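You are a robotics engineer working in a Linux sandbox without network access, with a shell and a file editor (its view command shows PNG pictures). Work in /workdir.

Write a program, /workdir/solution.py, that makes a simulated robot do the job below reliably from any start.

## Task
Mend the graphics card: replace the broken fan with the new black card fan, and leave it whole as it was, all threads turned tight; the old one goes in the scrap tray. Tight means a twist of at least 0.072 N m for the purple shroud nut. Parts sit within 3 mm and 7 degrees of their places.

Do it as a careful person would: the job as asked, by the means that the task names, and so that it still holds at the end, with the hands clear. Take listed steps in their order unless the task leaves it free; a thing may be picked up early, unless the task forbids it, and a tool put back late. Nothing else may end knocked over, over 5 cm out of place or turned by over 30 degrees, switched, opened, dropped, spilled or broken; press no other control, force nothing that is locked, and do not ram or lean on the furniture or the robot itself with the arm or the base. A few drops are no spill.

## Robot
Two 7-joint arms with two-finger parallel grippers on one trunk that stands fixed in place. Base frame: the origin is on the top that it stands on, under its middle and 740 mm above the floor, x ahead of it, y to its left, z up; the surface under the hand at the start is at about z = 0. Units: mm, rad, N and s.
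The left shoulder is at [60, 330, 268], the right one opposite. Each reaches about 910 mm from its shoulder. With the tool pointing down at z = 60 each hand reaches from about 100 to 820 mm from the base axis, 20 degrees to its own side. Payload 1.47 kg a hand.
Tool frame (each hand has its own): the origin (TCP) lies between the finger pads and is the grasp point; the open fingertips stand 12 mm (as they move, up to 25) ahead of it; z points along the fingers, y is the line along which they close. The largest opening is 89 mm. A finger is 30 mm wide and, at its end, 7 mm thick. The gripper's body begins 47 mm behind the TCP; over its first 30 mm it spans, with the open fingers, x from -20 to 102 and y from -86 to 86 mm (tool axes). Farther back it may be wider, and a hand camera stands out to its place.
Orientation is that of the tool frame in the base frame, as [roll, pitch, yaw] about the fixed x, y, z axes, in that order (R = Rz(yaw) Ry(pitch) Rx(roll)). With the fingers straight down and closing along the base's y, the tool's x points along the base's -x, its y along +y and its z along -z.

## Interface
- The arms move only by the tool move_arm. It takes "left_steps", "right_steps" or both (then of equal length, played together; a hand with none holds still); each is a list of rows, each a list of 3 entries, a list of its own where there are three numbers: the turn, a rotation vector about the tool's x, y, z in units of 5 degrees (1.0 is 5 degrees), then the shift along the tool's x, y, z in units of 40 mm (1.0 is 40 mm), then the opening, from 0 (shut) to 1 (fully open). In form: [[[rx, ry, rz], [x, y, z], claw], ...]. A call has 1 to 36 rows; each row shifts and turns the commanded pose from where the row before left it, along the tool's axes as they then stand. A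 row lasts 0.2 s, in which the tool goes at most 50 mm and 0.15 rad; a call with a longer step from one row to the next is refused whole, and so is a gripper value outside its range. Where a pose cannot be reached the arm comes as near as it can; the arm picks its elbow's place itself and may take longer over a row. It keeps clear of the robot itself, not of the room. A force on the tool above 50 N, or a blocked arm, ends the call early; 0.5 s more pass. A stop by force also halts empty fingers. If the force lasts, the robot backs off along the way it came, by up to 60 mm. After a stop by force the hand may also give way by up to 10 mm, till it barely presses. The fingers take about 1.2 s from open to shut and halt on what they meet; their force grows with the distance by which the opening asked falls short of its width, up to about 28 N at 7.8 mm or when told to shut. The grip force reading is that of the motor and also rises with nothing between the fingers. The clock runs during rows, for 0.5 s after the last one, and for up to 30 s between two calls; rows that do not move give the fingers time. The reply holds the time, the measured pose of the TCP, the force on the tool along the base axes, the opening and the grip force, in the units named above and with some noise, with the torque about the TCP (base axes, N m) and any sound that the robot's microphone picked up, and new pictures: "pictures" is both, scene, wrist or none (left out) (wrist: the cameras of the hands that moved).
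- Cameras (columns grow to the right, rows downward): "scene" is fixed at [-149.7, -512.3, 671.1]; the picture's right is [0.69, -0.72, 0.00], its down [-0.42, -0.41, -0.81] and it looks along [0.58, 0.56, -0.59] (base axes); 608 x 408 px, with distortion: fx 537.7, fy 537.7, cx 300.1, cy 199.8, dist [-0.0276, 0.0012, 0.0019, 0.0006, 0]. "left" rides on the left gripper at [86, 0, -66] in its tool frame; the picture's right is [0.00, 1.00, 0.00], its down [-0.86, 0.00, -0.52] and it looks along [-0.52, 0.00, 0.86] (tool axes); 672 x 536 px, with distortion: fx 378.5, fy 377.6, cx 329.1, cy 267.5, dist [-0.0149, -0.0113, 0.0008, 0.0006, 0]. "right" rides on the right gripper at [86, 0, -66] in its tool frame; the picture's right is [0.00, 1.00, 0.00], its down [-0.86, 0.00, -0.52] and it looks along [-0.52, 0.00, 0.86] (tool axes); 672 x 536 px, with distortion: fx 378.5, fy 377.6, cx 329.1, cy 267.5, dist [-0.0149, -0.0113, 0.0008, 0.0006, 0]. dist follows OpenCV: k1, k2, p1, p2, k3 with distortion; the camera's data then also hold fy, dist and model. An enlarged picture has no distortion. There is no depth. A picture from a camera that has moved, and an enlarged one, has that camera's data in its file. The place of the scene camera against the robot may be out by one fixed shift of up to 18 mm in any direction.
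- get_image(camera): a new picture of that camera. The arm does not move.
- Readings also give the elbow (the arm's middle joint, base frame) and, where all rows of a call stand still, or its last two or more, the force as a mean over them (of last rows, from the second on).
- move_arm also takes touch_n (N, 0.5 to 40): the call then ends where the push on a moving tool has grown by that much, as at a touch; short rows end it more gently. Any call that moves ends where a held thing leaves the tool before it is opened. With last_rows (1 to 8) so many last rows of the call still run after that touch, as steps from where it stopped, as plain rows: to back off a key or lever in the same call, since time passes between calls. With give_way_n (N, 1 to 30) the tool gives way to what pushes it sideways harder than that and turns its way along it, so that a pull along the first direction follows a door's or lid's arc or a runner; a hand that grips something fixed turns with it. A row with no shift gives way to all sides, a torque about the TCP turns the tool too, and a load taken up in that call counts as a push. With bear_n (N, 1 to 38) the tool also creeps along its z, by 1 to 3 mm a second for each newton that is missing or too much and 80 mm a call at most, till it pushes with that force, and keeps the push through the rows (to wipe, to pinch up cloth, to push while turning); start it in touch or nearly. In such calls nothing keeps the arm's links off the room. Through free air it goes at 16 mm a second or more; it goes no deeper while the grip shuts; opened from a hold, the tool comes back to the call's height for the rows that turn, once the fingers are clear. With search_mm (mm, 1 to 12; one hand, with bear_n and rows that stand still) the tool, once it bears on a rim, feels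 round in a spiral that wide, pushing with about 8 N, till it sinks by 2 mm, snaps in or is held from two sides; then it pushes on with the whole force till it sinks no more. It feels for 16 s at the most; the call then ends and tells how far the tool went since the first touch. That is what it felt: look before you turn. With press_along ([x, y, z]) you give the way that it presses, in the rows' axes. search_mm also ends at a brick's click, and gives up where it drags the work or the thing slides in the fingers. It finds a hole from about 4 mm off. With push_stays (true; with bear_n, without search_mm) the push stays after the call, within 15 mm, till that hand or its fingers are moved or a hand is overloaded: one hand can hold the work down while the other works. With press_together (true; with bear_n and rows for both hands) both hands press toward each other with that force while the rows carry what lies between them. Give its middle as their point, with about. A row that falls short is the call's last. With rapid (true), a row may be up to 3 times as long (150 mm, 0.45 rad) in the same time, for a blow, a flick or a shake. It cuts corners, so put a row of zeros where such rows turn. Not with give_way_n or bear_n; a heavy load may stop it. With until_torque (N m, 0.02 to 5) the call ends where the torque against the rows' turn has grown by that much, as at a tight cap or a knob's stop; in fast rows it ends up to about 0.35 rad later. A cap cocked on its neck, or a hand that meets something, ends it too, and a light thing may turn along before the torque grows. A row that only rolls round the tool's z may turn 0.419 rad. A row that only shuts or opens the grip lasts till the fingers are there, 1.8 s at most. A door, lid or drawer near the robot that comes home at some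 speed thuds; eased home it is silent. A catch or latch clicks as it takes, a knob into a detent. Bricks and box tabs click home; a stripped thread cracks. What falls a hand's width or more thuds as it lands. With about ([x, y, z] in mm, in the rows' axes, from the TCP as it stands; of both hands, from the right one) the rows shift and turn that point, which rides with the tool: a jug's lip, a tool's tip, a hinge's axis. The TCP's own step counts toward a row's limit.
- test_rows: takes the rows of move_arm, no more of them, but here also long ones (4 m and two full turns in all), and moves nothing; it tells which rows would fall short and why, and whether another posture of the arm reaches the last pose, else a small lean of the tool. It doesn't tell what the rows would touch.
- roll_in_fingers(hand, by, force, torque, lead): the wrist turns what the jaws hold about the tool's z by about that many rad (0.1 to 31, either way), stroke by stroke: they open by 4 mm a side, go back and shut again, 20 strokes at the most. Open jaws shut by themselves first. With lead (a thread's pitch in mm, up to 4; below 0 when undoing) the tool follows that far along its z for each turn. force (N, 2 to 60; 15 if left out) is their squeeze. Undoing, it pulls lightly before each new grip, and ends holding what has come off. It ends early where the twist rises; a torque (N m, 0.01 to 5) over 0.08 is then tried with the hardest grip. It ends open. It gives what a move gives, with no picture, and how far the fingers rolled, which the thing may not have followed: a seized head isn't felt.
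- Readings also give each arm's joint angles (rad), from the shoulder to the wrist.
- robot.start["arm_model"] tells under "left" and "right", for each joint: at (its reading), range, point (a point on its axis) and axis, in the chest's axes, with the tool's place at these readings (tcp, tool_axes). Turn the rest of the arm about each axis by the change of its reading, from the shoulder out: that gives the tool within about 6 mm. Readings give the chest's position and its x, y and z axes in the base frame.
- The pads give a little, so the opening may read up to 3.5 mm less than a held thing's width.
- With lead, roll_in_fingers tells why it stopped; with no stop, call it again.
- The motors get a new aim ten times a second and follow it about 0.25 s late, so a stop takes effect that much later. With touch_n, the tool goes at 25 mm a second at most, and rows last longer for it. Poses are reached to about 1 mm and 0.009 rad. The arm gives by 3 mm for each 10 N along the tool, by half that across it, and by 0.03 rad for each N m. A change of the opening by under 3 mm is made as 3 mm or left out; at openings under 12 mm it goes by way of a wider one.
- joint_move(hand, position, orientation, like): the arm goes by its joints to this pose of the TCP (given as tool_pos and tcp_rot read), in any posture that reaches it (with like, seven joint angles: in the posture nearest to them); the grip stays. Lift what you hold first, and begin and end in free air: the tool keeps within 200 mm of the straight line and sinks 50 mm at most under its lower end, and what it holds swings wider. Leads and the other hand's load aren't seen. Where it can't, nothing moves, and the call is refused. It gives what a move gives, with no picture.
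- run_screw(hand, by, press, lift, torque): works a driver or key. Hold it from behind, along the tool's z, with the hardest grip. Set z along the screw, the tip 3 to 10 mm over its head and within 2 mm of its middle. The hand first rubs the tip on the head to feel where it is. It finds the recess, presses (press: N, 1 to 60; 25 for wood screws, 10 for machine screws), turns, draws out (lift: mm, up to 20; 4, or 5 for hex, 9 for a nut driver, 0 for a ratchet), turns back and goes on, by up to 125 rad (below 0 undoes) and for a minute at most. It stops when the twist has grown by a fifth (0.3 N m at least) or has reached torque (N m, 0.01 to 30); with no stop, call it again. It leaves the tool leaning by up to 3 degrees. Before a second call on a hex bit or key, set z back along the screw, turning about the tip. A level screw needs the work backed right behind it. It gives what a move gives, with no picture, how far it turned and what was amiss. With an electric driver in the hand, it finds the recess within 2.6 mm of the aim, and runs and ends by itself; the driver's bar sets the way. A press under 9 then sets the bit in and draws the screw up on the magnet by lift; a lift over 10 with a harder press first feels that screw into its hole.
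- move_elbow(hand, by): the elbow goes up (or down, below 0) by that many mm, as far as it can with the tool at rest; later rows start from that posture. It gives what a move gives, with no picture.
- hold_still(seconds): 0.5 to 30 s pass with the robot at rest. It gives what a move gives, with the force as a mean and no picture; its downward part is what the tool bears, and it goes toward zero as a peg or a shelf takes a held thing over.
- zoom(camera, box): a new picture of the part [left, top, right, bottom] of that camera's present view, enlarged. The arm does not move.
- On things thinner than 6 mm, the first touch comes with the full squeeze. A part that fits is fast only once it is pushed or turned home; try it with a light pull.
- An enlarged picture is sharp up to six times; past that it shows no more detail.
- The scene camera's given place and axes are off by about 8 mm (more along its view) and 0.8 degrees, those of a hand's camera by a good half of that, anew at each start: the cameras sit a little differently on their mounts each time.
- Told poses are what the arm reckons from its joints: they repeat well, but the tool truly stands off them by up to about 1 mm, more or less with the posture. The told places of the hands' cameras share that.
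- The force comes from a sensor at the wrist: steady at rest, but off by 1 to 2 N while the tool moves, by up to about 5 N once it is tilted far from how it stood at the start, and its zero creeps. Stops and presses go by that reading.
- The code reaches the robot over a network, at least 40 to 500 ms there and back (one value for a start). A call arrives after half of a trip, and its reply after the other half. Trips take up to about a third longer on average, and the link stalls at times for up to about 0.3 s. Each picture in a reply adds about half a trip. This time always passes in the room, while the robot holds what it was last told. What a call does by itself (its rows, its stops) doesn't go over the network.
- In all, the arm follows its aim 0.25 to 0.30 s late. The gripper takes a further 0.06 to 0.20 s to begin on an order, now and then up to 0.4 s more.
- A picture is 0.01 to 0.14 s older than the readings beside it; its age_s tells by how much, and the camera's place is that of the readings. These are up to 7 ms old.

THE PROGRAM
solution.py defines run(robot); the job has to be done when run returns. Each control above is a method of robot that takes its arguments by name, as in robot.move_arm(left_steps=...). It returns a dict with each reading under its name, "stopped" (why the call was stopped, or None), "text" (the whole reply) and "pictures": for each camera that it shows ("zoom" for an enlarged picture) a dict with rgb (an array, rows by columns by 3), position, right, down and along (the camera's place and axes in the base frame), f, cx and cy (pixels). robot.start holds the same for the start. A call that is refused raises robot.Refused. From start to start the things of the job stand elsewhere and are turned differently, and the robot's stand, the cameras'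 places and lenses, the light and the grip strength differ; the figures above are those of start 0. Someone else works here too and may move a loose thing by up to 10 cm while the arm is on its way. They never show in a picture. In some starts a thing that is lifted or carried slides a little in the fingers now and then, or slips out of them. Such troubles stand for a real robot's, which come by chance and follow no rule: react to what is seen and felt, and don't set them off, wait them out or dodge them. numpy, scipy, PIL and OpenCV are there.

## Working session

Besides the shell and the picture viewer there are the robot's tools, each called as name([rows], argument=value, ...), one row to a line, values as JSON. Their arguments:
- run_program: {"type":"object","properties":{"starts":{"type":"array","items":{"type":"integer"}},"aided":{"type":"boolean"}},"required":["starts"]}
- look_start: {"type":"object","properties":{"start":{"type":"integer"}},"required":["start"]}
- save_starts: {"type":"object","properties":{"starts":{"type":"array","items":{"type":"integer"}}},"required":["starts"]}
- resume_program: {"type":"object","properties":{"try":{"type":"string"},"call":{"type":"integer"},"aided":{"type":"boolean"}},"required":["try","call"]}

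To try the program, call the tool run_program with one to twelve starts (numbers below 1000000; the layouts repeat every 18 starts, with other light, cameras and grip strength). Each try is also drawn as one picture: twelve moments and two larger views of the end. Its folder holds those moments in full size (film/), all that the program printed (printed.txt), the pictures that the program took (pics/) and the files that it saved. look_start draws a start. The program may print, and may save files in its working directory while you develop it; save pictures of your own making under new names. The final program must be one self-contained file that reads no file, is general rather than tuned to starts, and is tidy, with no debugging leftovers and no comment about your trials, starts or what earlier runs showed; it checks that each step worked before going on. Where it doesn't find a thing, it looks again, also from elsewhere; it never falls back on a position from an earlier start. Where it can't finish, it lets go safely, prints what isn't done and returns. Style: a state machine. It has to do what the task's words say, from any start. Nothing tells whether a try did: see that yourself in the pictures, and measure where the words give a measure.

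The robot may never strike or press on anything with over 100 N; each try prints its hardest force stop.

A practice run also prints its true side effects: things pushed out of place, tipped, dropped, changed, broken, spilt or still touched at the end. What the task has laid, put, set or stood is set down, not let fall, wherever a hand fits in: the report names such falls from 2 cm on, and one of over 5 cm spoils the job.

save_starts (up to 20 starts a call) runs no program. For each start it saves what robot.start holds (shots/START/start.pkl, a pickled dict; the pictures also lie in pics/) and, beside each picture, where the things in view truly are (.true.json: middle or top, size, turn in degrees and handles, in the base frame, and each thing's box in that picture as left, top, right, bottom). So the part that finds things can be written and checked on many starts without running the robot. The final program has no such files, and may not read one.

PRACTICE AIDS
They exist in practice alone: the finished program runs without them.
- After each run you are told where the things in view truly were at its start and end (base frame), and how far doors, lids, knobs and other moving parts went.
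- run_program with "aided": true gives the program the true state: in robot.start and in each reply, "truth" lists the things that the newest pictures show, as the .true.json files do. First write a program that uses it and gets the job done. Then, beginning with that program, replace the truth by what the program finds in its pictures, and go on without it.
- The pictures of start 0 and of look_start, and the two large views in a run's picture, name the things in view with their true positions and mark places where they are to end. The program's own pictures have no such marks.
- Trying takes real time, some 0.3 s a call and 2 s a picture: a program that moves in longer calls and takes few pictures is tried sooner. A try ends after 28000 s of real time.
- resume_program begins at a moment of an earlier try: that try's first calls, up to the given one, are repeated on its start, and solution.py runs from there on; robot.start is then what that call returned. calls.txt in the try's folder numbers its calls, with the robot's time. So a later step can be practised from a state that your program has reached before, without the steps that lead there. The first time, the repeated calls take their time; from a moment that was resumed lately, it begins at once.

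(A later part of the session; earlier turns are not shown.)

```bash
cd /workdir; cat src/g_job.py src/e_bench.py
```

```text
# ---------------------------------------------------------------- the job

STROKE = 4.59
ROLL_PER_ROW = 0.418
PITCH = 0.7
THREAD_LENGTH = 4.1
STROKES_PER_THREAD = int(np.ceil(THREAD_LENGTH / PITCH * 2 * PI / STROKE))
TWIST_WANTED, TWIST_ENOUGH = 0.13, 0.1
STEEPEST_LEAN = 1.1
ON_EDGE = 1.72
IDLE_SPOT = ([-95.0, 720.0, OUTLOOK_HEIGHT], 1.95)
MOST_VISITS = 12
STEPS = ['take the nuts off', 'take the shroud off', 'put the broken fan in the scrap tray',
         'seat the new fan', 'put the shroud back', 'turn the nuts tight']


class Repair:
    """The state machine. Each state looks at how things are, does its step and gives the next state."""

    def __init__(self, robot):
        self.bench = Bench(robot)
        self.arm, self.hand = self.bench.arm, Hand(self.bench)
        self.fixture = self.tray = self.shroud = self.old_fan = self.new_fan = None
        self.nuts, self.turn, self.steps_done = [], 0, 0

    def run(self, state):
        visits = Counter()
        while state and visits[state, self.turn] < MOST_VISITS:
            visits[state, self.turn] += 1
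            try:
                checkpoint(self, state)
                state = state()
            except (Setback, self.bench.robot.Refused) as setback:
                print(f'{state.__name__}: {setback}')
                self.recover()
        self.arm.move(self.arm.spot.at(max(self.arm.spot.z, 250)))
        print('Not done: ' + ', '.join(STEPS[self.steps_done:]) if state else 'The card is mended.')

    def recover(self):
        """Put down what the hand holds and get clear."""
        arm, hand = self.arm, self.hand
        for _ in range(3):
            try:
                if hand.held:
                    self.park()
            except (Setback, self.bench.robot.Refused) as setback:
                print(f'recover: {setback}')
                self.bench.table.block(arm.place, 30)
        if hand.held:
            arm.move(arm.spot.at(0), stride=3, touch_n=3)
            hand.held = None
        arm.move(max(arm.gap, arm.opening + 8, NUT.gap))
        hand.rise()

    def step_done(self, state):
        self.steps_done, self.turn = self.steps_done + 1, 0
        return state

    def on_card(self, x, y, z):
        return self.fixture.pose @ pose_of([x, y, z])

    def free_places(self, part):
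        """Places on the bare table with room for a part, and its yaw there: the nearest and handiest first."""
        arm, table, kind = self.arm, self.bench.table, part.kind
        cells, places = table.cells[::3, ::3].reshape(-1, 3), []
        radii = length(cells[:, :2] - arm.base)
        awkward = 3 * np.maximum([140 - table.elbow_room(cells), abs(radii - 400) - 130, 170 - cells[:, 0]], 0).sum(0)
        for yaw in yaw_of(self.fixture.pose) + np.array([0, PI / 2] if kind is SHROUD else [0]):
            points = cells[:, None] + np.outer(np.linspace(-1, 1, 7), rotation(yaw * UP)[:, 1] * (kind.half[1] - kind.half[0]))
            rooms = np.min([table.room(points), *(other.distance(points) for other in self.hand.others(part))], 0).min(1) - kind.half[0]
            costs = length(cells - part.place) + 5 * np.maximum(38 - rooms, 0) + awkward
            fits = (rooms > 22) & (radii > 235) & (cells[:, 0] > ROBOT_FRONT)
            places += [(cost, x, y, yaw) for cost, (x, y, _) in zip(costs[fits], cells[fits])]
        return sorted(places)

    def park(self, tipping=0.0):
        """Set the held part down on the table. To tip it, the fingers lean toward the arm's base or to a side."""
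        arm, hand, part, options = self.arm, self.hand, self.hand.held, []
        kind, slope = part.kind, part.fallen * part.slope - tipping
        turns = (-2.6, -1.9, 1.9, 2.6) if tipping else [part.fallen * np.clip(wrap(part.turned), -2.4, 2.4)]
        for (cost, x, y, yaw), turn in product(self.free_places(part), turns):
            goal = pose_of([x, y, kind.stance(slope) + kind.height / 2], yaw)
            goal = kind.tumbled(turned_to(goal, arm.bearing([x, y]) + turn, 0 if part.fallen else kind.period), [0, -tipping, 0])
            if len(options) < 150 and not hand.clash(apply(hand.spot_for(goal).pose, hand_points(kind.gap + 12))):
                options.append((cost + 2 * max(step.z for step in hand.route_for(goal)), goal))
        goal = next((goal for _, goal in sorted(options, key=lambda option: option[0]) if hand.can_put(goal)), None)
        if goal is None:
            raise Setback('there is no room on the table')
        note('park', hand.held.name, goal[:3, 3], np.array(hand.spot_for(goal)))
        hand.set_down(goal)

    def move_to_table(self, part):
        """Move a part that has just been found to the bare table. If it has fallen over, tip it toward upright."""
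        hand, kind = self.hand, part.kind
        if part.slope > kind.rights + 0.25:
            turns, leans, asides = ((0, -0.27, 0.27), [0], [-9]) if kind is NUT else ([0], LEANS, [0])
            leans = [lean for lean in leans if kind is NUT or part.slope + lean - STEEPEST_LEAN < ON_EDGE]
            grasp = hand.choose_grasp(part, None if part.upside_down else turns, leans, asides)
            if grasp and not grasp.clash:
                hand.take(part, grasp)
                return self.park(min(part.slope - kind.rights, STEEPEST_LEAN - grasp.lean))
        hand.take(part, hand.choose_grasp(part))
        self.park()

    def take_plainly(self, part):
        """Take a part that has just been found, squarely from the table. Failing that, only move it to an easier place."""
        grasp = self.hand.choose_grasp(part)
        if part.stands_on_table and grasp and not grasp.lean and not grasp.aside:
            self.hand.take(part, grasp)
        else:
            self.move_to_table(part)
        return self.hand.held is not None

    def measure_card(self):
        """Fit the open card's standoffs, seen from two sides."""
        arm, card, views = self.arm, self.fixture, []
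        middle = card.place + 125 * UP
        for turn in (0.7, -0.7):
            heading = yaw_of(turned_to(card.pose, arm.bearing(middle), PI)) + turn
            self.hand.travel(arm.facing(middle, heading), FULL_OPENING)
            views += [self.bench.zoom(self.on_card(0, y, 36)[:3, 3], 38) for y in (STUDS[0][1], STUDS[2][1])]
        found = fit(views, [STANDOFFS], card.pose, [3, 3, 0, 0, 0, 0.03])
        note('card', (found.pose - card.pose)[:3, 3], yaw_of(found.pose), 'support', found.support)
        if found.support < 0.4:
            raise Setback('the card could not be made out')
        card.pose = found.pose

    def sits_on_stud(self, nut, turn):
        """Look from two sides whether a nut is on its stud. The hand ends over it, turned to begin a stroke."""
        stud, views = self.on_card(*STUDS[self.turn], NUT_TOP + THREAD_LENGTH / 2), []
        spot = self.hand.fingers_at(NUT, pose_of(stud[:3, 3] + 45 * UP, self.arm.bearing(stud[:3, 3])))
        self.hand.travel(spot, NUT.gap)
        views.append(self.bench.zoom(stud[:3, 3] - 5 * UP, 20))
        self.arm.go(spot.spun(turn), swing=ROLL_PER_ROW, rest=2)
        views.append(self.bench.zoom(stud[:3, 3] - 5 * UP, 20))
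        found = max((fit(views, [KNURL], guess, [3, 3, 3, 0, 0, 0]) for guess in [stud, *spot_nuts(views[1], stud[2, 3])]),
                    key=lambda found: found.support)
        note('on stud', (found.pose - stud)[:3, 3] + THREAD_LENGTH / 2 * UP, 'support', found.support)
        if found.support < GOOD_SUPPORT or length((found.pose - stud)[:3, 3]) > 7:
            return False
        nut.seen_at(found.pose)
        return True

    def come_to_nut(self, nut):
        """Put the open fingers round the nut that has just been seen on its stud."""
        spot = self.hand.fingers_at(NUT, pose_of([*nut.place[:2], NUT_TOP], self.arm.spot.heading))
        self.hand.reach_down(spot, nut)
        return spot

    def holds_twist(self, end, unloaded):
        """Turn on in small steps, at most till the fingers slip; tells whether the nut is tight."""
        arm, twists = self.arm, [0.0] * 4
        while len(twists) < 30 and np.mean(twists[-4:]) < TWIST_WANTED:
            arm.go(end._replace(heading=arm.spot.heading - 0.05), rest=2)
            twists.append(arm.read('moment')[2] - unloaded)
        note('twist', unloaded, np.array(twists[4:]), arm.opening)
        return np.convolve(twists, np.ones(4) / 4).max() > TWIST_ENOUGH

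    # ------------------------------------------------------------ the states

    def clear_view(self):
        idle = self.bench.idle
        idle.go(idle.spot.at(OUTLOOK_HEIGHT))
        idle.jump(idle.facing(*IDLE_SPOT))
        return self.find_card

    def find_card(self):
        bench = self.bench
        bench.survey()
        cards = [card for view in bench.views for card in spot_cards(view)]
        if not cards:
            raise Setback('the card was not found')
        card = min(cards, key=lambda card: sum(length((card - other)[:3, 3]) for other in cards))
        bench.calibrate(apply(card, [0, SEAT_Y, FAN_TOP - HUB_DEPTH]))
        bench.chart()
        cards = [other for view in bench.views for other in spot_cards(view)]
        card = min(cards + [card], key=lambda other: sum(length((other - each)[:3, 3]) for each in cards))
        self.fixture = Part('card', FIXTURE, card)
        return self.find_parts

    def find_parts(self):
        bench = self.bench
        trays = [tray for view in bench.views for tray in spot_trays(view, TRAY.height)]
        fans = [fan for view in bench.views for fan in spot_red_hubs(view, BLACK_FAN.height) if self.fixture.distance(fan[:3, 3])]
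        if not trays or not fans:
            bench.survey()
            raise Setback('the tray or the spare fan was not found')
        fan = max(fans, key=lambda fan: sum(length((fan - other)[:3, 3]) < 8 for other in fans))
        self.tray, self.new_fan = Part('scrap tray', TRAY, trays[0]), Part('new fan', BLACK_FAN, fan)
        self.shroud = Part('shroud', SHROUD, self.on_card(0, 0, PLATE_TOP))
        self.old_fan = Part('broken fan', BROKEN_FAN, self.on_card(0, -SEAT_Y, FAN_TOP))
        self.nuts = [Part('nut', NUT, self.on_card(x, y, NUT_TOP)) for x, y in STUDS]
        good_fan = Part('good fan', BLACK_FAN, self.on_card(0, SEAT_Y, FAN_TOP))
        self.hand.parts = [self.fixture, self.tray, self.new_fan, self.shroud, self.old_fan, good_fan, *self.nuts]
        bench.chart()
        for part in (self.fixture, self.tray, self.new_fan):
            bench.table.leave_out(part)
        self.hand.find(self.new_fan)
        note('card', self.fixture.place, yaw_of(self.fixture.pose), 'tray', self.tray.place, 'fan', self.new_fan.place)
        return self.undo_nut

    def undo_nut(self):
        arm, nut = self.arm, self.nuts[self.turn]
        if not self.sits_on_stud(nut, -STROKE / 2):
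            return self.check_nut_parked
        first = self.come_to_nut(nut)
        for stroke in range(STROKES_PER_THREAD + 2):
            start = first.at(first.z + min(stroke * PITCH * STROKE / (2 * PI), THREAD_LENGTH))
            end = start.spun(STROKE)
            arm.go(start, rest=2)
            unloaded = arm.force[2]
            arm.go(0, end, end, swing=ROLL_PER_ROW)
            if stroke >= STROKES_PER_THREAD - 1:
                arm.go(end.at(end.z + 2.3), rest=3)
                note('tug', stroke, arm.force[2] - unloaded, arm.opening)
                if arm.force[2] - unloaded > -0.9:
                    nut.pose = pose_of(arm.place - (first.z - NUT_TOP) * UP)
                    self.hand.hold(nut)
                    self.park()
                    return self.check_nut_parked
                arm.go(end)
            arm.go(NUT.gap - 2, start, swing=ROLL_PER_ROW)
        arm.go(first.spun(STROKE / 2), swing=ROLL_PER_ROW)
        arm.wrench(-2 * PI)
        raise Setback('a nut does not come off')

    def check_nut_parked(self):
        nut = self.nuts[self.turn]
        self.hand.find(nut)
        if not nut.stands_on_table:
            self.move_to_table(nut)
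            return self.check_nut_parked
        self.turn += 1
        return self.undo_nut if self.turn < len(STUDS) else self.step_done(self.lift_shroud)

    def lift_shroud(self):
        self.hand.find(self.shroud)
        if self.shroud.stands_on_table:
            return self.step_done(self.scrap_fan)
        self.move_to_table(self.shroud)
        return self.lift_shroud

    def scrap_fan(self):
        hand, fan = self.hand, self.old_fan
        hand.find(self.tray)
        hand.find(fan)
        inside = apply(np.linalg.inv(self.tray.pose), fan.place)
        if (abs(inside[:2]) < 35).all() and inside[2] < -5:
            return self.step_done(self.seat_fan)
        if fan.fallen:
            self.move_to_table(fan)
            return self.scrap_fan
        hand.take(fan, hand.choose_grasp(fan))
        middle = turned_to(levelled(self.tray.pose, TRAY_FLOOR + fan.kind.height), self.arm.bearing(self.tray.place), PI / 2)
        for tilt, turn in product((0, 0.2, -0.2, 0.35, -0.35), (0, PI / 2, -PI / 2, PI)):
            goal = nudged(nudged(middle, [0, 0, fan.kind.half[0] * abs(tilt), 0, 0, turn]), [0, 0, 0, 0, tilt, 0])
            if hand.can_put(goal):
                hand.set_down(goal)
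                return self.scrap_fan
        raise Setback('the scrap tray is out of reach')

    def seat_fan(self):
        hand, fan = self.hand, self.new_fan
        self.measure_card()
        hand.find(fan)
        seat = self.on_card(0, -SEAT_Y, FAN_TOP)
        note('miss', fan.miss(seat))
        if fan.miss(seat) < 1.6:
            return self.step_done(self.fit_shroud)
        if not self.take_plainly(fan):
            return self.seat_fan
        goal = turned_to(nudged(seat, [0, 0, 0, 0, 0, PI / 2]), self.arm.bearing(seat[:3, 3]), PI)
        hand.carry(goal)
        hand.check_grip()
        hand.insert(disturbed(goal, 'fan'), 6, 1.2)
        return self.seat_fan

    def fit_shroud(self):
        hand, shroud = self.hand, self.shroud
        hand.find(shroud)
        goal = self.on_card(0, 0, PLATE_TOP)
        note('miss', shroud.miss(goal))
        if shroud.miss(goal) < 3.5:
            return self.step_done(self.start_nut)
        if not self.take_plainly(shroud):
            return self.fit_shroud
        goal = nudged(goal, [0, 0, 0, 0, 0, shroud.turned])
        hand.carry(goal)
        hand.check_grip()
        hand.insert(disturbed(goal, 'shroud'), 15, 2.0)
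        return self.fit_shroud

    def start_nut(self):
        arm, hand, nut = self.arm, self.hand, self.nuts[self.turn]
        hand.find(nut)
        if not self.take_plainly(nut):
            return self.start_nut
        stud = self.on_card(*STUDS[self.turn], STUD_TOP)
        heading = arm.bearing(stud[:3, 3])
        hand.carry(pose_of([*stud[:2, 3], NUT_TOP + THREAD_LENGTH], heading))
        hand.check_grip()
        found = fit([self.bench.zoom(stud[:3, 3] - 4 * UP, 12)], [STUD], stud, [2, 2, 0, 0, 0, 0], 2.0)
        note('stud', (found.pose - stud)[:3, 3], found.support)
        stud = found.pose if found.support > 0.35 else stud
        hand.insert(disturbed(pose_of([*stud[:2, 3], NUT_TOP + THREAD_LENGTH], heading), 'nut'), 9, 2.0)
        return self.tighten_nut

    def tighten_nut(self):
        arm, nut = self.arm, self.nuts[self.turn]
        if not self.sits_on_stud(nut, STROKE / 2):
            return self.start_nut
        home = self.come_to_nut(nut)
        start, end = home.at(home.z + 1), home.spun(-STROKE)
        unloaded = []
        for stroke in range(STROKES_PER_THREAD + 4):
            arm.go(start, swing=ROLL_PER_ROW, rest=2)
            unloaded.append(arm.read('moment')[2])
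            arm.go(0, rest=1)
            stopped = arm.move(end, swing=0.2, until_torque=0.05)
            stopped and note('stroke', stroke, arm.spot.heading - start.heading, arm.read('moment'), arm.force, arm.opening)
            tight = stopped and self.holds_twist(end, np.mean(unloaded))
            arm.go(NUT.gap - 2, end._replace(heading=arm.spot.heading))
            if tight:
                self.hand.rise()
                return self.check_nut_home
        raise Setback('a nut does not get tight')

    def check_nut_home(self):
        nut = self.nuts[self.turn]
        if not self.sits_on_stud(nut, STROKE / 2) or nut.place[2] > NUT_TOP + 2:
            return self.tighten_nut
        self.turn += 1
        return self.start_nut if self.turn < len(STUDS) else self.step_done(None)


def run(robot):
    repair = Repair(robot)
    repair.run(repair.clear_view)
# ---------------------------------------------------------------- the bench

OUTLOOKS = [(300, -100, PI), (330, -330, -PI / 2), (330, -100, 0.0), (280, 60, PI / 2)]
OUTLOOK_HEIGHT = 400.0
CAMERA_DOWN = 0.54
WALL_HEIGHT = 1000.0


class Table:
    """Where the table is bare, and a guess of how high things stand elsewhere: they rise steeply from their near side."""

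    STEP = 5.0
    CORNER = np.array([-200.0, -700.0])

    def __init__(self, views):
        self.cells = np.dstack([self.CORNER + self.STEP * np.indices((200, 240)).transpose(1, 2, 0), np.zeros((200, 240))])
        bare = False
        for view in views:
            pixels = view.project(self.cells)
            colours = view.colours(pixels)
            bare |= view.shows(pixels) & (share(warm, colours) < -0.18) & (share(purple, colours) < 0) & (pale(colours) > 0.35)
        self.rooms = self.STEP * ndimage.distance_transform_edt(bare)
        ahead = self.STEP * np.arange(len(bare))[:, None]
        self.heights = 3 * (ahead - np.maximum.accumulate(ahead * bare))
        self.heights[np.flatnonzero(bare.sum(1) > 10)[-1] - 2:] = WALL_HEIGHT
        self.side = self.cells[0, np.flatnonzero(bare.sum(0) > 10)[0], 1]

    def leave_out(self, part):
        """Take a part whose shape is known out of the heights."""
        self.heights[part.distance(self.cells) < 24] = 0

    def block(self, place, radius):
        """Take note that there is no room round a place."""
        self.rooms = np.minimum(self.rooms, np.maximum(length(self.cells[..., :2] - place[:2]) - radius, 0))

    def sample(self, layer, points):
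        cells = ((points[..., :2] - self.CORNER) / self.STEP).reshape(-1, 2)
        return ndimage.map_coordinates(layer, cells.T, order=1, mode='nearest').reshape(points.shape[:-1])

    def room(self, points):
        return self.sample(self.rooms, points)

    def height(self, points):
        return np.max([self.sample(self.heights, points + [0, aside, 0]) for aside in (-10, 0, 10)], 0)

    def elbow_room(self, points):
        """How far points lie from anything tall."""
        return self.sample(self.STEP * ndimage.distance_transform_edt(self.heights < 100), points)


class Bench:
    """The robot's hands and eye, and what is known of the table."""

    def __init__(self, robot):
        self.robot, self.reply = robot, robot.start
        self.arm, self.idle = Arm(self, 'right'), Arm(self, 'left')
        self.mount, self.gains = np.eye(4), None
        self.views, self.rounds, self.table = [], 0, None
        self.lens = robot.start['pictures']['right']
        self.camera = np.linalg.inv(self.arm.pose) @ View(self.lens, self.mount, 1.0).told

    def zoom(self, point, radius):
        """An enlarged view of a point's surroundings."""
        seen = apply(np.linalg.inv(self.arm.pose @ self.camera @ self.mount), point)
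        size = np.array(self.lens['rgb'].shape[1::-1])
        half = np.clip(radius * self.lens['f'] / seen[2], 45, size[1] / 2 - 1) * size / size[1]
        middle = np.clip([self.lens['cx'], self.lens['cy']] + self.lens['f'] * seen[:2] / seen[2], half, size - half)
        box = np.r_[middle - half, middle + half].round().astype(int).tolist()
        return View(self.robot.zoom(camera='right', box=box)['pictures']['zoom'], self.mount, self.gains)

    def outlooks(self):
        """Go to one place after another to look straight down on the table, each time round to somewhat other places."""
        arm = self.arm
        shift = 45 * min(self.rounds, 1) * np.array([np.cos(2.4 * self.rounds), np.sin(2.4 * self.rounds), 0])
        self.rounds += 1
        for x, y, heading in OUTLOOKS:
            if arm.spot.z < OUTLOOK_HEIGHT - 1:
                arm.move(arm.spot.at(OUTLOOK_HEIGHT))
            arm.jump(arm.facing([x, y, OUTLOOK_HEIGHT] + shift, heading, CAMERA_DOWN))
            arm.go(FULL_OPENING, rest=2)
            picture = self.robot.get_image(camera='right')['pictures']['right']
            if self.gains is None:
                self.gains = TABLE_COLOUR / np.median(picture['rgb'][:330].reshape(-1, 3), 0)
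            yield View(picture, self.mount, self.gains)

    def survey(self):
        self.views = list(self.outlooks())

    def chart(self):
        for view in self.views:
            view.stand(view.told @ self.mount)
        self.table = Table(self.views)

    def calibrate(self, hub):
        """Find how the camera truly sits on the hand, from views of a fan's hub from all round."""
        arm, sights = self.arm, []
        middle = arm.bearing(hub)
        for turn, ahead, aside, above in ((2.3, 0, 0, 150), (2.3, 80, 0, 90), (2.3, 0, 0, 55), (0.8, 0, 70, 70), (0.8, 0, 0, 55),
                                          (-0.8, 0, -70, 70), (-0.8, 0, 0, 55), (-2.3, 0, 0, 55), (-2.3, 0, 0, 150)):
            spot = Spot(*(hub + above * UP), middle + turn)
            arm.go(spot.shifted(-spot.pose[:3, :2] @ [ahead, aside]), rest=2)
            view = self.zoom(hub, 35 if len(sights) < 2 else 22)
            blobs = spot_hubs(view, hub[2])
            if not blobs:
                continue
            guess = min(blobs, key=lambda blob: length(blob - hub))
            found = fit([view], [HUB], pose_of(guess + HUB_DEPTH * UP), [20, 20, 20, 0, 0, 0])
            if found.support > 0.7:
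                sights.append((view, view.project(apply(found.pose, -HUB_DEPTH * UP))))
                self.mount, hub, scatter = solve_mount(sights, hub)
        if len(sights) < 7 or scatter > 0.5:
            raise Setback('the camera could not be calibrated')
        note('mount', self.mount[:3, 3], 'scatter', scatter, len(sights))


def solve_mount(sights, guess):
    def misses(unknown):
        mount, hub, gaps = nudged(np.eye(4), unknown[:6]), guess + [*unknown[6:], 0], []
        for view, pixel in sights:
            view.stand(view.told @ mount)
            gaps.append((view.project(hub) - pixel) * length(hub - view.eye) / view.focal[0])
        return np.r_[np.concatenate(gaps), 0.1 * unknown / scales]

    scales = np.array([6, 6, 6, 0.01, 0.01, 0.01, 10, 10])
    best = least_squares(misses, np.zeros(8), x_scale=scales)
    return nudged(np.eye(4), best.x[:6]), guess + [*best.x[6:], 0], best.fun[:-8].std()
```

```bash
cd /workdir; cat src/c_see.py src/d_parts.py
```

```text
# ---------------------------------------------------------------- pictures

TABLE_COLOUR = np.array([0.81, 1.0, 1.19])


def purple(rgb):
    return np.minimum(rgb[..., 0], rgb[..., 2]) - rgb[..., 1]


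def red(rgb):
    return rgb[..., 0] - rgb[..., 1:].max(-1)


def warm(rgb):
    return rgb[..., 0] - rgb[..., 2]


def pale(rgb):
    return rgb.min(-1)


def dark(rgb):
    return -pale(rgb)


def dusty(rgb):
    """Nearness to the broken fan's greyish brown."""
    return -np.minimum(abs(share(warm, rgb) - 0.21), 0.25)


def black(rgb):
    return -np.minimum(rgb.max(-1), 0.9)


def share(tint, rgb):
    """A tint's strength, whatever the light."""
    return tint(rgb) / (rgb.mean(-1) + 0.15)


class View:
    """A white-balanced picture with its camera's pose and lens."""

    def __init__(self, picture, mount, gains):
        self.told = pose_of(picture['position'])
        self.told[:3, :3] = np.array([picture['right'], picture['down'], picture['along']]).T
        self.stand(self.told @ mount)
        self.focal = np.array([picture['f'], picture.get('fy', picture['f'])])
        self.middle = np.array([picture['cx'], picture['cy']])
        self.lens = np.array(picture.get('dist', np.zeros(5)), float)
        self.rgb = cv2.GaussianBlur((picture['rgb'] * gains).astype(np.float32), (0, 0), 0.8)
        self.size = np.array(self.rgb.shape[1::-1])

    def stand(self, pose):
        self.pose, self.eye = pose, pose[:3, 3]

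    def project(self, points):
        seen = (np.asarray(points, float) - self.eye) @ self.pose[:3, :3]
        x, y = np.moveaxis(np.clip(seen[..., :2] / np.maximum(seen[..., 2:], 1e-3), -1.25, 1.25), -1, 0)
        k1, k2, p1, p2, k3 = self.lens
        square = x * x + y * y
        bulge = 1 + square * (k1 + square * (k2 + square * k3))
        return self.middle + self.focal * np.stack([x * bulge + 2 * p1 * x * y + p2 * (square + 2 * x * x),
                                                    y * bulge + 2 * p2 * x * y + p1 * (square + 2 * y * y)], -1)

    def locate(self, pixels, height):
        """The points at a height that the pixels show."""
        flat = (np.asarray(pixels, float).reshape(-1, 1, 2) - self.middle) / self.focal
        flat = cv2.undistortPoints(flat, np.eye(3), self.lens)[:, 0]
        rays = np.c_[flat, np.ones(len(flat))] @ self.pose[:3, :3].T
        return self.eye + rays * ((height - self.eye[2]) / rays[:, 2])[:, None]

    def shows(self, pixels, margin=0):
        return ((pixels >= margin) & (pixels <= self.size - 1 - margin)).all(-1)

    def colours(self, pixels):
        return cv2.remap(self.rgb, pixels.astype(np.float32), None, cv2.INTER_LINEAR, borderMode=cv2.BORDER_REPLICATE)


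def cross_sight(views, places):
    """The point on both lines from two views' eyes through a place each, and by how much the lines miss it."""
    eyes = np.array([view.eye for view in views])
    rays = places - eyes
    ends = eyes + rays * np.linalg.lstsq(rays.T * [1, -1], eyes[1] - eyes[0], rcond=None)[0][:, None]
    return ends.mean(0), length(ends[1] - ends[0])


def find_outlines(view, mask, height):
    """The outlines of a mask's patches, laid on the plane at a height."""
    mask = cv2.morphologyEx(mask.astype(np.uint8), cv2.MORPH_OPEN, np.ones((2, 2), np.uint8))
    contours = cv2.findContours(mask, cv2.RETR_LIST, cv2.CHAIN_APPROX_NONE)[0]
    return [view.locate(contour, height)[:, :2].astype(np.float32) for contour in contours if len(contour) > 10]


def find_blobs(view, tint, levels, height, smallest, largest):
    """Middles of the compact patches where a tint is over one of the levels, with an area in a range of square mm."""
    blobs, strength = [], share(tint, view.rgb)
    for outline in (outline for level in levels for outline in find_outlines(view, strength > level, height)):
        moments = cv2.moments(cv2.convexHull(outline))
        area = moments['m00']
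        if smallest < area < largest and area > 1.7 * cv2.minEnclosingCircle(outline)[1] ** 2:
            middle = np.array([moments['m10'] / area, moments['m01'] / area, height])
            blobs += [middle] * all(length(middle - other) > 8 for other in blobs)
    return blobs


# ---------------------------------------------------------------- outlines, and fitting them to pictures

Shape = namedtuple('Shape', 'edges tint contrast')
Fit = namedtuple('Fit', 'pose support')


def circle(x, y, radius, count=32):
    """Points and outward normals of a disc's edge, or of a hole's for a radius below zero."""
    angles = np.arange(count) * 2 * PI / count
    ways = np.c_[np.cos(angles), np.sin(angles)]
    return [x, y] + abs(radius) * ways, np.sign(radius) * ways


def oblong(half_x, half_y, corner, step=3.0):
    points, normals = [], []
    for normal, out, along in (([1, 0], half_x, half_y), ([0, 1], half_y, half_x)):
        for sign, run in product((1, -1), np.linspace(corner - along, along - corner, int(2 * along / step))):
            points.append(sign * out * np.array(normal) + run * np.array(normal[::-1]))
            normals.append(sign * np.array(normal))
    return np.array(points), np.array(normals, float)


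def rim(outline, top, foot, eye):
    """Silhouette of an upright wall: its foot where the wall faces the eye, else its top edge."""
    points, normals = outline
    heights = np.where(((eye[:2] - points) * normals).sum(1) > 0, foot, top)
    normals = np.c_[normals, np.zeros(len(points))]
    return np.stack([np.c_[points, heights], normals, np.cross(UP, normals)], 1)[np.isfinite(heights)]


def post(x, y, radius, top, foot, eye, count=8):
    """The two side lines of an upright cylinder."""
    toward = eye[:2] - [x, y]
    if length(toward) < 0.2 * abs(eye[2] - top):
        return np.zeros((0, 3, 3))
    lines = []
    for sign, height in product((1, -1), np.linspace(foot, top, count)):
        angle = np.arctan2(toward[1], toward[0]) + sign * np.arccos(radius / length(toward))
        normal = np.array([np.cos(angle), np.sin(angle), 0.0])
        lines.append([[x, y, height] + radius * normal, normal, UP])
    return np.array(lines)


def find_edges(view, shape, pose, reach):
    """How far out the picture's edges lie from the shape's, and how that changes with the pose."""
    points, normals, tangents = np.moveaxis(shape.edges(apply(np.linalg.inv(pose), view.eye)), 1, 0)

    def pixels(shift=0.0):
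        return view.project(apply(pose, points + shift))

    here = pixels()
    across = (pixels(0.1 * tangents) - here)[:, ::-1] * [1, -1]
    across *= np.sign((across * (pixels(0.1 * normals) - here)).sum(1))[:, None] / (length(across)[:, None] + 1e-9)
    scale = view.focal[0] / ((apply(pose, points) - view.eye) @ view.pose[:3, 2])
    width = max(0.25, reach / 8, 1.5 / scale.mean())
    offsets = np.linspace(-reach, reach, 33)
    ahead, behind = (view.colours(here[:, None] + (scale[:, None] * across)[:, None] * (offsets + side)[:, None])
                     for side in (width, -width))
    light = (ahead + behind).mean((1, 2))[:, None] / 2 + 0.15
    drop = ndimage.gaussian_filter1d((shape.tint(behind) - shape.tint(ahead)) / light, 1.0, axis=1, mode='nearest')
    rows, best = np.arange(len(points)), (drop * np.exp(-0.5 * (offsets / reach) ** 2)).argmax(1)
    near = abs(offsets - offsets[best][:, None]) < 1.6 * width
    peak = np.maximum(drop - 0.6 * drop[rows, best][:, None], 0) * near + 1e-9 * near
    found = (drop[rows, best] > shape.contrast) & (best % 32 > 0)
    moves = list(np.eye(3)) + [np.cross(axis, points) for axis in np.eye(3)]
    slopes = np.stack([((pixels(1e-3 * move) - here) * across).sum(1) * 1e3 / scale for move in moves], 1)
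    shown = view.shows(here, 2)
    return np.where(found, peak @ offsets / peak.sum(1), np.inf)[shown], slopes[shown]


def fit(views, shapes, pose, freedom, reach=3.0):
    """Fit outlines to the views. Freedom is how far the pose may be out along its own six axes."""
    prior, moved = 1 / np.maximum(freedom, 1e-6) ** 2, np.zeros(6)
    for reach in np.geomspace(reach, 0.8, 5):
        misses, slopes = map(np.concatenate, zip(*(find_edges(view, shape, pose, reach) for view, shape in product(views, shapes))))
        found, count = np.isfinite(misses), len(misses)
        misses, slopes, change = misses[found], slopes[found], np.zeros(6)
        for spread in np.geomspace(reach, reach / 4, 8):
            weights = 4.0 / (1 + ((misses - slopes @ change) / spread) ** 2) ** 2
            change = np.linalg.solve(slopes.T * weights @ slopes + np.diag(prior), slopes.T * weights @ misses - prior * moved)
        pose, moved = nudged(pose, change), moved + change
    close = max(0.35, 1.3 * length(views[0].eye - pose[:3, 3]) / views[0].focal[0])
    return Fit(pose, (abs(misses - slopes @ change) < close).sum() / max(count, 10))


# ---------------------------------------------------------------- the parts
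# A loose part's frame lies in the middle of its top face; the card's lies on the table under its middle.

STUDS = [(-21.0, -76.0), (21.0, -76.0), (21.0, 76.0), (-21.0, 76.0)]
SEAT_Y = 36.0
FAN_TOP, PLATE_TOP, STUD_TOP, NUT_TOP = 42.0, 45.0, 54.0, 58.5
TRAY_FLOOR = 4.0
FAN_MARKS = [(-20.0, -20.0), (20.0, -20.0), (20.0, 20.0), (-20.0, 20.0)]
HUB_DEPTH = 0.9


def nut_edges(eye):
    """The silhouette of the knurl and the collar from any side, and the mouth of the bore where it shows."""
    knurl, collar, step, foot = 7.8, 6.6, -10.2, -13.3
    edges = np.concatenate([*(rim(circle(0, 0, radius), z, z, eye) for radius, z in ((knurl, 0), (knurl, step), (collar, foot))),
                            post(0, 0, knurl + 0.1, -1, step + 1, eye, 5), post(0, 0, collar, step - 0.8, foot + 0.5, eye, 3)])
    rays = edges[:, :1] + np.linspace(-16, 16, 65)[:, None] * (edges[:, :1] - eye) / length(eye)
    radii = np.select([rays[..., 2] > -0.05, rays[..., 2] > step + 0.05, rays[..., 2] > foot + 0.05], [0, knurl, collar])
    mouth = rim(circle(0, 0, -2.32, 24), *[foot * (eye[2] < 0)] * 2, eye)
    return np.concatenate([edges[(length(rays[..., :2]) > radii - 0.05).all(1)], mouth[:24 * (abs(eye[2]) > 0.6 * length(eye))]])


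def held_nut_edges(eye):
    edges = np.concatenate([rim(circle(0, 0, 7.8, 48), 0, np.nan, eye), rim(circle(0, 0, 7.05, 48), np.nan, -12.4, eye)])
    return edges[abs(edges[:, 0, 1]) < 4.5]


def bore_edges(eye):
    return rim(circle(0, 0, -2.32, 24), 0, 0, eye)


def shroud_edges(eye):
    holes = [rim(circle(0, y, -23.0), 0, np.nan, eye) for y in (-SEAT_Y, SEAT_Y)]
    holes += [rim(circle(x, y, -2.7, 12), 0, 0, eye) for x, y in STUDS]
    return np.concatenate(holes + [rim(oblong(29, 84, 2, 5.0), 0, np.nan, eye)])


def tray_edges(eye):
    return rim(oblong(55, 60, 3), 0, -24, eye)


def hub_edges(eye):
    return rim(circle(0, 0, 7.8), -HUB_DEPTH, -HUB_DEPTH, eye)


def mark_edges(eye):
    return np.concatenate([rim(circle(x, y, -1.55, 12), 0, 0, eye) for x, y in FAN_MARKS])


def frame_edges(eye):
    """The silhouette of a fan's frame from any side."""
    faces = [rim(oblong(25, 25, 5), *((z, np.nan) if shows else (np.nan, z)), eye) for z, shows in ((0, eye[2] > 0), (-12, eye[2] < -12))]
    corners = np.concatenate([post(x, y, 5, -1, -11, eye, 4) for x, y in FAN_MARKS])
    return np.concatenate([*faces, corners[(corners[:, 0, :2] * corners[:, 1, :2] > 0).all(1)]])


def standoff_edges(eye):
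    corners, lines = circle(0, 0, 4.04, 6)[0][:, ::-1], []
    for stud, sign in product(STUDS, (1, -1)):
        toward = np.r_[eye[:2] - stud, 0]
        normal = sign * np.cross(UP, toward) / length(toward)
        corner = stud + corners[(corners @ normal[:2]).argmax()]
        if length(toward) > 0.2 * eye[2]:
            lines += [[[*corner, height], normal, UP] for height in np.linspace(28, FAN_TOP - 1, 12)]
    return np.reshape(lines, (-1, 3, 3))


def stud_edges(eye):
    return np.concatenate([post(0, 0, 2.0, -1.5, -7.5, eye), rim(circle(0, 0, 2.0, 16), -0.8, np.nan, eye)])


KNURL = Shape(nut_edges, purple, 0.04)
HELD_KNURL = Shape(held_nut_edges, dark, 0.15)
BORE = Shape(bore_edges, pale, 0.06)
PLATE = Shape(shroud_edges, pale, 0.12)
WALLS = Shape(tray_edges, red, 0.2)
HUB = Shape(hub_edges, red, 0.15)
MARKS = Shape(mark_edges, pale, 0.1)
BLACK_FRAME = Shape(frame_edges, black, 0.1)
DUSTY_FRAME = Shape(frame_edges, dusty, 0.04)
STANDOFFS = Shape(standoff_edges, warm, 0.1)
STUD = Shape(stud_edges, dark, 0.1)


def spot_nuts(view, height):
    return [pose_of(blob + 4 * UP) for blob in find_blobs(view, purple, (0.06, 0.09, 0.13), height - 4, 110, 600)]


def spot_hubs(view, height):
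    return find_blobs(view, red, (0.3, 0.45), height, 110, 330)


def spot_shrouds(view, height):
    """Pairs of fan holes in a pale plate, at whatever slant."""
    def misses(change, guess, rings):
        into = np.linalg.inv(nudged(guess, change))
        eye, points = apply(into, view.eye), apply(into, rings)
        points = eye + (points - eye) * eye[2] / (eye[2] - points[:, 2:])
        return np.hypot(points[:, 0], abs(points[:, 1]) - SEAT_Y) - 22.5

    holes, shrouds = [], []
    for outline in (outline for level in (1.05, 0.8) for outline in find_outlines(view, pale(view.rgb) < level, height)):
        hull = cv2.convexHull(outline)[:, 0]
        middle, sizes, _ = cv2.fitEllipse(hull.repeat(5, 0))
        if 12 < min(sizes) and 34 < max(sizes) < 70 and all(length(np.subtract(middle, other[:2])) > 8 for other, _ in holes):
            holes.append((np.r_[middle, height], np.c_[hull, np.full(len(hull), height)]))
    for (a, ring_a), (b, ring_b) in combinations(holes, 2):
        if 45 < length(b - a) < 110:
            guess = pose_of((a + b) / 2, np.arctan2(*(b - a)[1::-1]) + PI / 2)
            best = min((least_squares(misses, [0, 0, 0, 0, roll, 0], x_scale=[30, 30, 30, 1, 1, 1], loss='soft_l1', max_nfev=40,
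                                      args=(guess, np.r_[ring_a, ring_b])) for roll in (-0.6, 0.6)), key=lambda best: best.cost)
            pose = nudged(guess, best.x)
            if np.median(abs(best.fun)) < 1 and abs(pose[2, 3] - height) < 90:
                pose[:3, 3] = view.locate(view.project(pose[:3, 3]), height)[0]
                shrouds.append(pose)
    return shrouds


def spot_fans(view, height):
    """Squares of four ring marks."""
    middle, steps = view.locate(view.size / 2, height)[0], np.arange(-130, 130, 1 / 3)
    grid = middle + np.stack([*np.meshgrid(steps, steps), np.zeros((len(steps),) * 2)], -1)
    pixels = view.project(grid)
    top = pale(view.colours(pixels)) + 0.1
    core = cv2.GaussianBlur(top, (0, 0), 1.5)
    ring = np.min([ndimage.shift(core, way, order=0, mode='nearest') for way in circle(0, 0, 6.3, 16)[0]], 0)
    score = ndimage.uniform_filter(ring / core, 3) * view.shows(pixels, 3)
    peaks = np.argwhere((score == ndimage.maximum_filter(score, 13)) & (score > 1.1))
    peaks = tuple(peaks[np.argsort(-score[tuple(peaks.T)])[:40]].T)
    marks, pixels, squares = grid[peaks], pixels[peaks], {}
    for a, b in combinations(range(len(marks)), 2):
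        middle, arm = (marks[a] + marks[b]) / 2, np.cross(UP, marks[b] - marks[a]) / 2
        gaps = length(marks - [[middle - arm], [middle + arm]])
        if 21 < length(arm) < 37 and gaps.min(1).max() < 7:
            corners = [a, gaps[0].argmin(), b, gaps[1].argmin()]
            squares[frozenset(corners)] = corners, pose_of(middle, np.arctan2(arm[1], arm[0]) - 0.75 * PI)
    fans, model = [], np.c_[FAN_MARKS, np.zeros(4)]
    for corners, guess in squares.values():
        best = least_squares(lambda change: (view.project(apply(nudged(guess, change), model)) - pixels[corners]).ravel(),
                             np.zeros(6), x_scale=[30, 30, 30, 1, 1, 1])
        if abs(best.fun).max() < 0.5 * view.focal[0] / length(view.eye - guess[:3, 3]):
            fans.append(nudged(guess, best.x))
    return fans


def colour_round(view, pose, radius):
    """The median colour on a circle about a part's middle."""
    points = np.c_[circle(0, 0, radius, 24)[0], np.zeros(24)]
    return np.median(view.colours(view.project(apply(pose, points))[None])[0], 0)


def spot_black_fans(view, height):
    return [fan for fan in spot_fans(view, height) if share(red, colour_round(view, fan, 4)) > 0.35]


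def spot_red_hubs(view, height):
    """From afar, where its marks do not show, a black fan is a red disc in a dark ring."""
    discs = [pose_of(blob + HUB_DEPTH * UP) for blob in spot_hubs(view, height - HUB_DEPTH)]
    return [disc for disc in discs if colour_round(view, disc, 22).mean() < 0.6]


def spot_broken_fans(view, height):
    hubs = [(fan, colour_round(view, fan, 4)) for fan in spot_fans(view, height)]
    return [fan for fan, hub in hubs if share(red, hub) < 0.35 and share(warm, hub) > 0.1]


def spot_frames(view, height, tint, levels):
    """Patches of a fan's colour and size, however it lies."""
    frames, strength = [], tint(view.rgb)
    span = int(6 * view.focal[0] / (view.eye[2] - height)) | 1
    for level in levels:
        for outline in find_outlines(view, cv2.blur(1.0 * (strength > level), (span, span)) > 0.4, height - 6):
            middle, sizes, angle = cv2.minAreaRect(outline)
            whole = view.shows(view.project(np.insert(outline, 2, height - 6, 1)), 3).all()
            if whole and 11 < min(sizes) < 85 and 44 < max(sizes) < 115 and cv2.contourArea(outline) > 0.55 * np.prod(sizes):
                frame = pose_of([*middle, height], np.radians(angle))
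                frames += [frame] * all(length((frame - other)[:3, 3]) > 3 for other in frames)
    return frames


def spot_black_frames(view, height):
    return spot_frames(view, height, black, (-0.35, -0.45, -0.55))


def spot_dusty_frames(view, height):
    return spot_frames(view, height, dusty, (-0.06, -0.09, -0.12))


def spot_trays(view, height):
    trays = []
    for outline in find_outlines(view, share(red, view.rgb) > 0.3, height):
        middle, sizes, angle = cv2.minAreaRect(outline)
        if 95 < min(sizes) and max(sizes) < 150:
            trays.append(pose_of([*middle, height], np.radians(angle) + PI / 2 * (sizes[0] > sizes[1])))
    return trays


def spot_cards(view):
    """Four nuts in an oblong round one red hub; the card's y axis points to that hub."""
    nuts = [nut[:3, 3] * [1, 1, 0] for nut in spot_nuts(view, NUT_TOP)]
    diagonals = [(a, b) for a, b in combinations(nuts, 2) if abs(length(b - a) - 2 * length(STUDS[0])) < 10]
    hubs, cards = spot_hubs(view, FAN_TOP), []
    for (a, b), (c, d) in combinations(diagonals, 2):
        along = max(b - a + d - c, b - a + c - d, key=length)
        if length(a + b - c - d) < 12 and abs(min(length(a - c), length(a - d)) - 2 * STUDS[1][0]) < 7:
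            ways = [pose_of((a + b + c + d) / 4, np.arctan2(along[1], along[0]) + turn) for turn in (PI / 2, -PI / 2)]
            ways = [way for way in ways if any(length(hub - apply(way, [0, SEAT_Y, FAN_TOP])) < 10 for hub in hubs)]
            cards += ways * (len(ways) == 1)
    return cards


def red_side_up(views, pose):
    """A black fan's pose, turned over if the face that shows best says that the red hub is on the other side."""
    def squareness(sight):
        eye = apply(np.linalg.inv(sides[sight[1]]), sight[0].eye)
        return eye[2] / length(eye)

    sides = [pose, BLACK_FAN.tumbled(pose, [PI, 0, 0])]
    view, side = max(product(views, (0, 1)), key=squareness)
    return sides[side if share(red, colour_round(view, sides[side], 4)) > 0.35 else 1 - side]


@dataclass(frozen=True, eq=False)
class Look:
    """One way to make a part out."""
    spot: object                # finds it roughly in a view
    shapes: tuple
    slack: float                # how far off a fit of the shapes may begin
    freedom: tuple = (5, 5, 5, 0.1, 0.1, 0.1)
    turns: tuple = ((0, 0, 0),)  # about its middle, into the ways that it may lie
    support: float = 0.55       # the share of its edges that has to show


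@dataclass(frozen=True, eq=False)
class Kind:
    blocks: tuple               # x, y, half sizes and top of the blocks that it is made of; the first spans all
    height: float = 0.0
    period: float = 0.0         # the turn after which it looks the same; 0 if round
    looks: tuple = ()           # as it should lie, and as it may lie after a fall
    held_shapes: tuple = ()     # what shows of it between the fingers
    rights: float = PI          # the slope from which it drops back upright
    hover: float = 95.0         # how far over its top the TCP is to see all of it
    depth: float = 0.0          # how far under its top the fingertips take it
    reach: float = 0.0          # how far ahead of the TCP they then are
    asides: tuple = (0,)        # how far from their middle it may sit
    widths: tuple = ()
    gap: float = FULL_OPENING

    @property
    def half(self):
        return self.blocks[0][2:4]

    @property
    def corners(self):
        return [(x, y, 0) for x, y in product(*np.outer(self.half, (1, -1)))]

    def stance(self, slope):
        """How high its middle is when it touches the table at a slope."""
        return self.half[0] * np.sin(slope) + self.height / 2 * abs(np.cos(slope))

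    def tumbled(self, pose, turn):
        middle = pose_of(-self.height / 2 * UP)
        return nudged(pose @ middle, [0, 0, 0, *turn]) @ np.linalg.inv(middle)


NUT_UPRIGHT = Look(spot_nuts, (KNURL,), 3.0, (5, 5, 5, 0.3, 0.3, 0))
NUT_FALLEN = replace(NUT_UPRIGHT, turns=((PI, 0, 0), *np.c_[circle(0, 0, PI / 2, 12)[0], np.zeros(12)]))
SHROUD_LEVEL = Look(spot_shrouds, (PLATE,), 7.0)
SHROUD_FALLEN = replace(SHROUD_LEVEL, turns=tuple(product((-0.2, 0.2), (-0.2, 0.2), [0])))
BLACK_FAN_UPRIGHT = Look(spot_black_fans, (MARKS, HUB), 1.2)
BLACK_FAN_FALLEN = Look(spot_black_frames, (BLACK_FRAME,), 7.0, (6, 6, 6, 0.3, 0.3, 0.3), support=0.63,
                        turns=((0, 0, 0), *np.kron([[-1.1], [-0.55], [0.55], [1.1], [PI / 2]], np.eye(3)[:2])))
BROKEN_FAN_UPRIGHT = Look(spot_broken_fans, (MARKS,), 1.2)
BROKEN_FAN_FALLEN = replace(BLACK_FAN_FALLEN, spot=spot_dusty_frames, shapes=(DUSTY_FRAME,))
TRAY_LEVEL = Look(spot_trays, (WALLS,), 8.0, (20, 20, 0, 0, 0, 0.3))

NUT = Kind(((0, 0, 7, 7, 0),), 13.5, 0.0, (NUT_UPRIGHT, NUT_FALLEN), (HELD_KNURL, BORE), rights=0.47,
           depth=10.8, reach=25.3, asides=(0, -9, 9), widths=(11.5, 21.0), gap=26.0)
SHROUD = Kind(((0, 0, 29, 84, 0), (0, 0, 24, 6, 9)), 10.0, PI, (SHROUD_LEVEL, SHROUD_FALLEN), (PLATE,),
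              depth=-1.7, reach=25.3, widths=(10.0, 14.0), gap=34.0)
BLACK_FAN = Kind(((0, 0, 25, 25, 0),), 12.0, PI / 2, (BLACK_FAN_UPRIGHT, BLACK_FAN_FALLEN), (MARKS, HUB), rights=0.7,
                 depth=8.5, reach=23.0, widths=(48.0, 52.0), gap=64.0)
BROKEN_FAN = replace(BLACK_FAN, looks=(BROKEN_FAN_UPRIGHT, BROKEN_FAN_FALLEN))
TRAY = Kind(((0, 0, 55, 60, TRAY_FLOOR - 24), *((x, 0, 1.5, 60, 0) for x in (-53.5, 53.5)), *((0, y, 55, 1.5, 0) for y in (-58.5, 58.5))),
            24.0, PI, (TRAY_LEVEL,), hover=190.0, depth=-190.0)
FIXTURE = Kind(((0, 0, 60, 125, 5), (0, 0, 40, 95, 16), (0, 0, 28, 84, 30), *((x, y, 3, 3, STUD_TOP) for x, y in STUDS)), period=PI)


class Part:
    def __init__(self, name, kind, pose):
        self.name, self.kind, self.pose, self.lost = name, kind, pose, False
        self.slope = self.turned = 0.0

    def seen_at(self, pose):
        """A round or fallen part is described as if upright about its middle, with x toward the side that its top leans to."""
        kind, self.slope, self.lost = self.kind, tilt_of(pose), False
        if kind.period and not self.fallen:
            self.pose = turned_to(pose, yaw_of(self.pose), kind.period)
        else:
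            down = np.arctan2(-pose[2, 1], -pose[2, 0])
            pose = nudged(pose, [0, 0, 0, 0, 0, down - (wrap(down, kind.period) if kind.period else 0)])
            self.pose, self.turned = kind.tumbled(pose, [0, -np.arctan2(-pose[2, 0], pose[2, 2]), 0]), 0.0

    def face(self, heading):
        """Describe the part with its x axis toward a heading, and keep count of how far that is from its own."""
        before, self.pose = self.pose, turned_to(self.pose, heading, self.kind.period)
        self.turned += yaw_of(np.linalg.inv(before) @ self.pose)

    @property
    def place(self):
        return self.pose[:3, 3]

    @property
    def fallen(self):
        return self.slope > self.kind.rights

    @property
    def upside_down(self):
        return self.slope > 2.7

    @property
    def stands_on_table(self):
        return abs(self.place[2] - self.kind.height) < 2.5 and self.slope < (0.08 if self.kind.period else 0.3)

    def distance(self, points):
        """How far points lie beside the part, seen from above."""
        local = (points - self.place) @ rotation(yaw_of(self.pose) * UP)
        return length(np.maximum(abs(local[..., :2]) - self.kind.half, 0))

    def height(self, points):
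        """How high the part stands at or next to these points."""
        local, blocks = (points - self.place) @ rotation(yaw_of(self.pose) * UP)[:, :2], np.array(self.kind.blocks)
        inside = (abs(local[:, None] - blocks[:, :2]) < blocks[:, 2:4] + 2).all(-1)
        return (inside * (self.place[2] + blocks[:, 4] + local @ self.pose[2, :2, None])).max(1)

    def miss(self, goal):
        """How far the part's worst corner lies from where it would be at a pose."""
        pose = turned_to(self.pose, yaw_of(goal), self.kind.period)
        return length(apply(pose, self.kind.corners) - apply(goal, self.kind.corners)).max()
```

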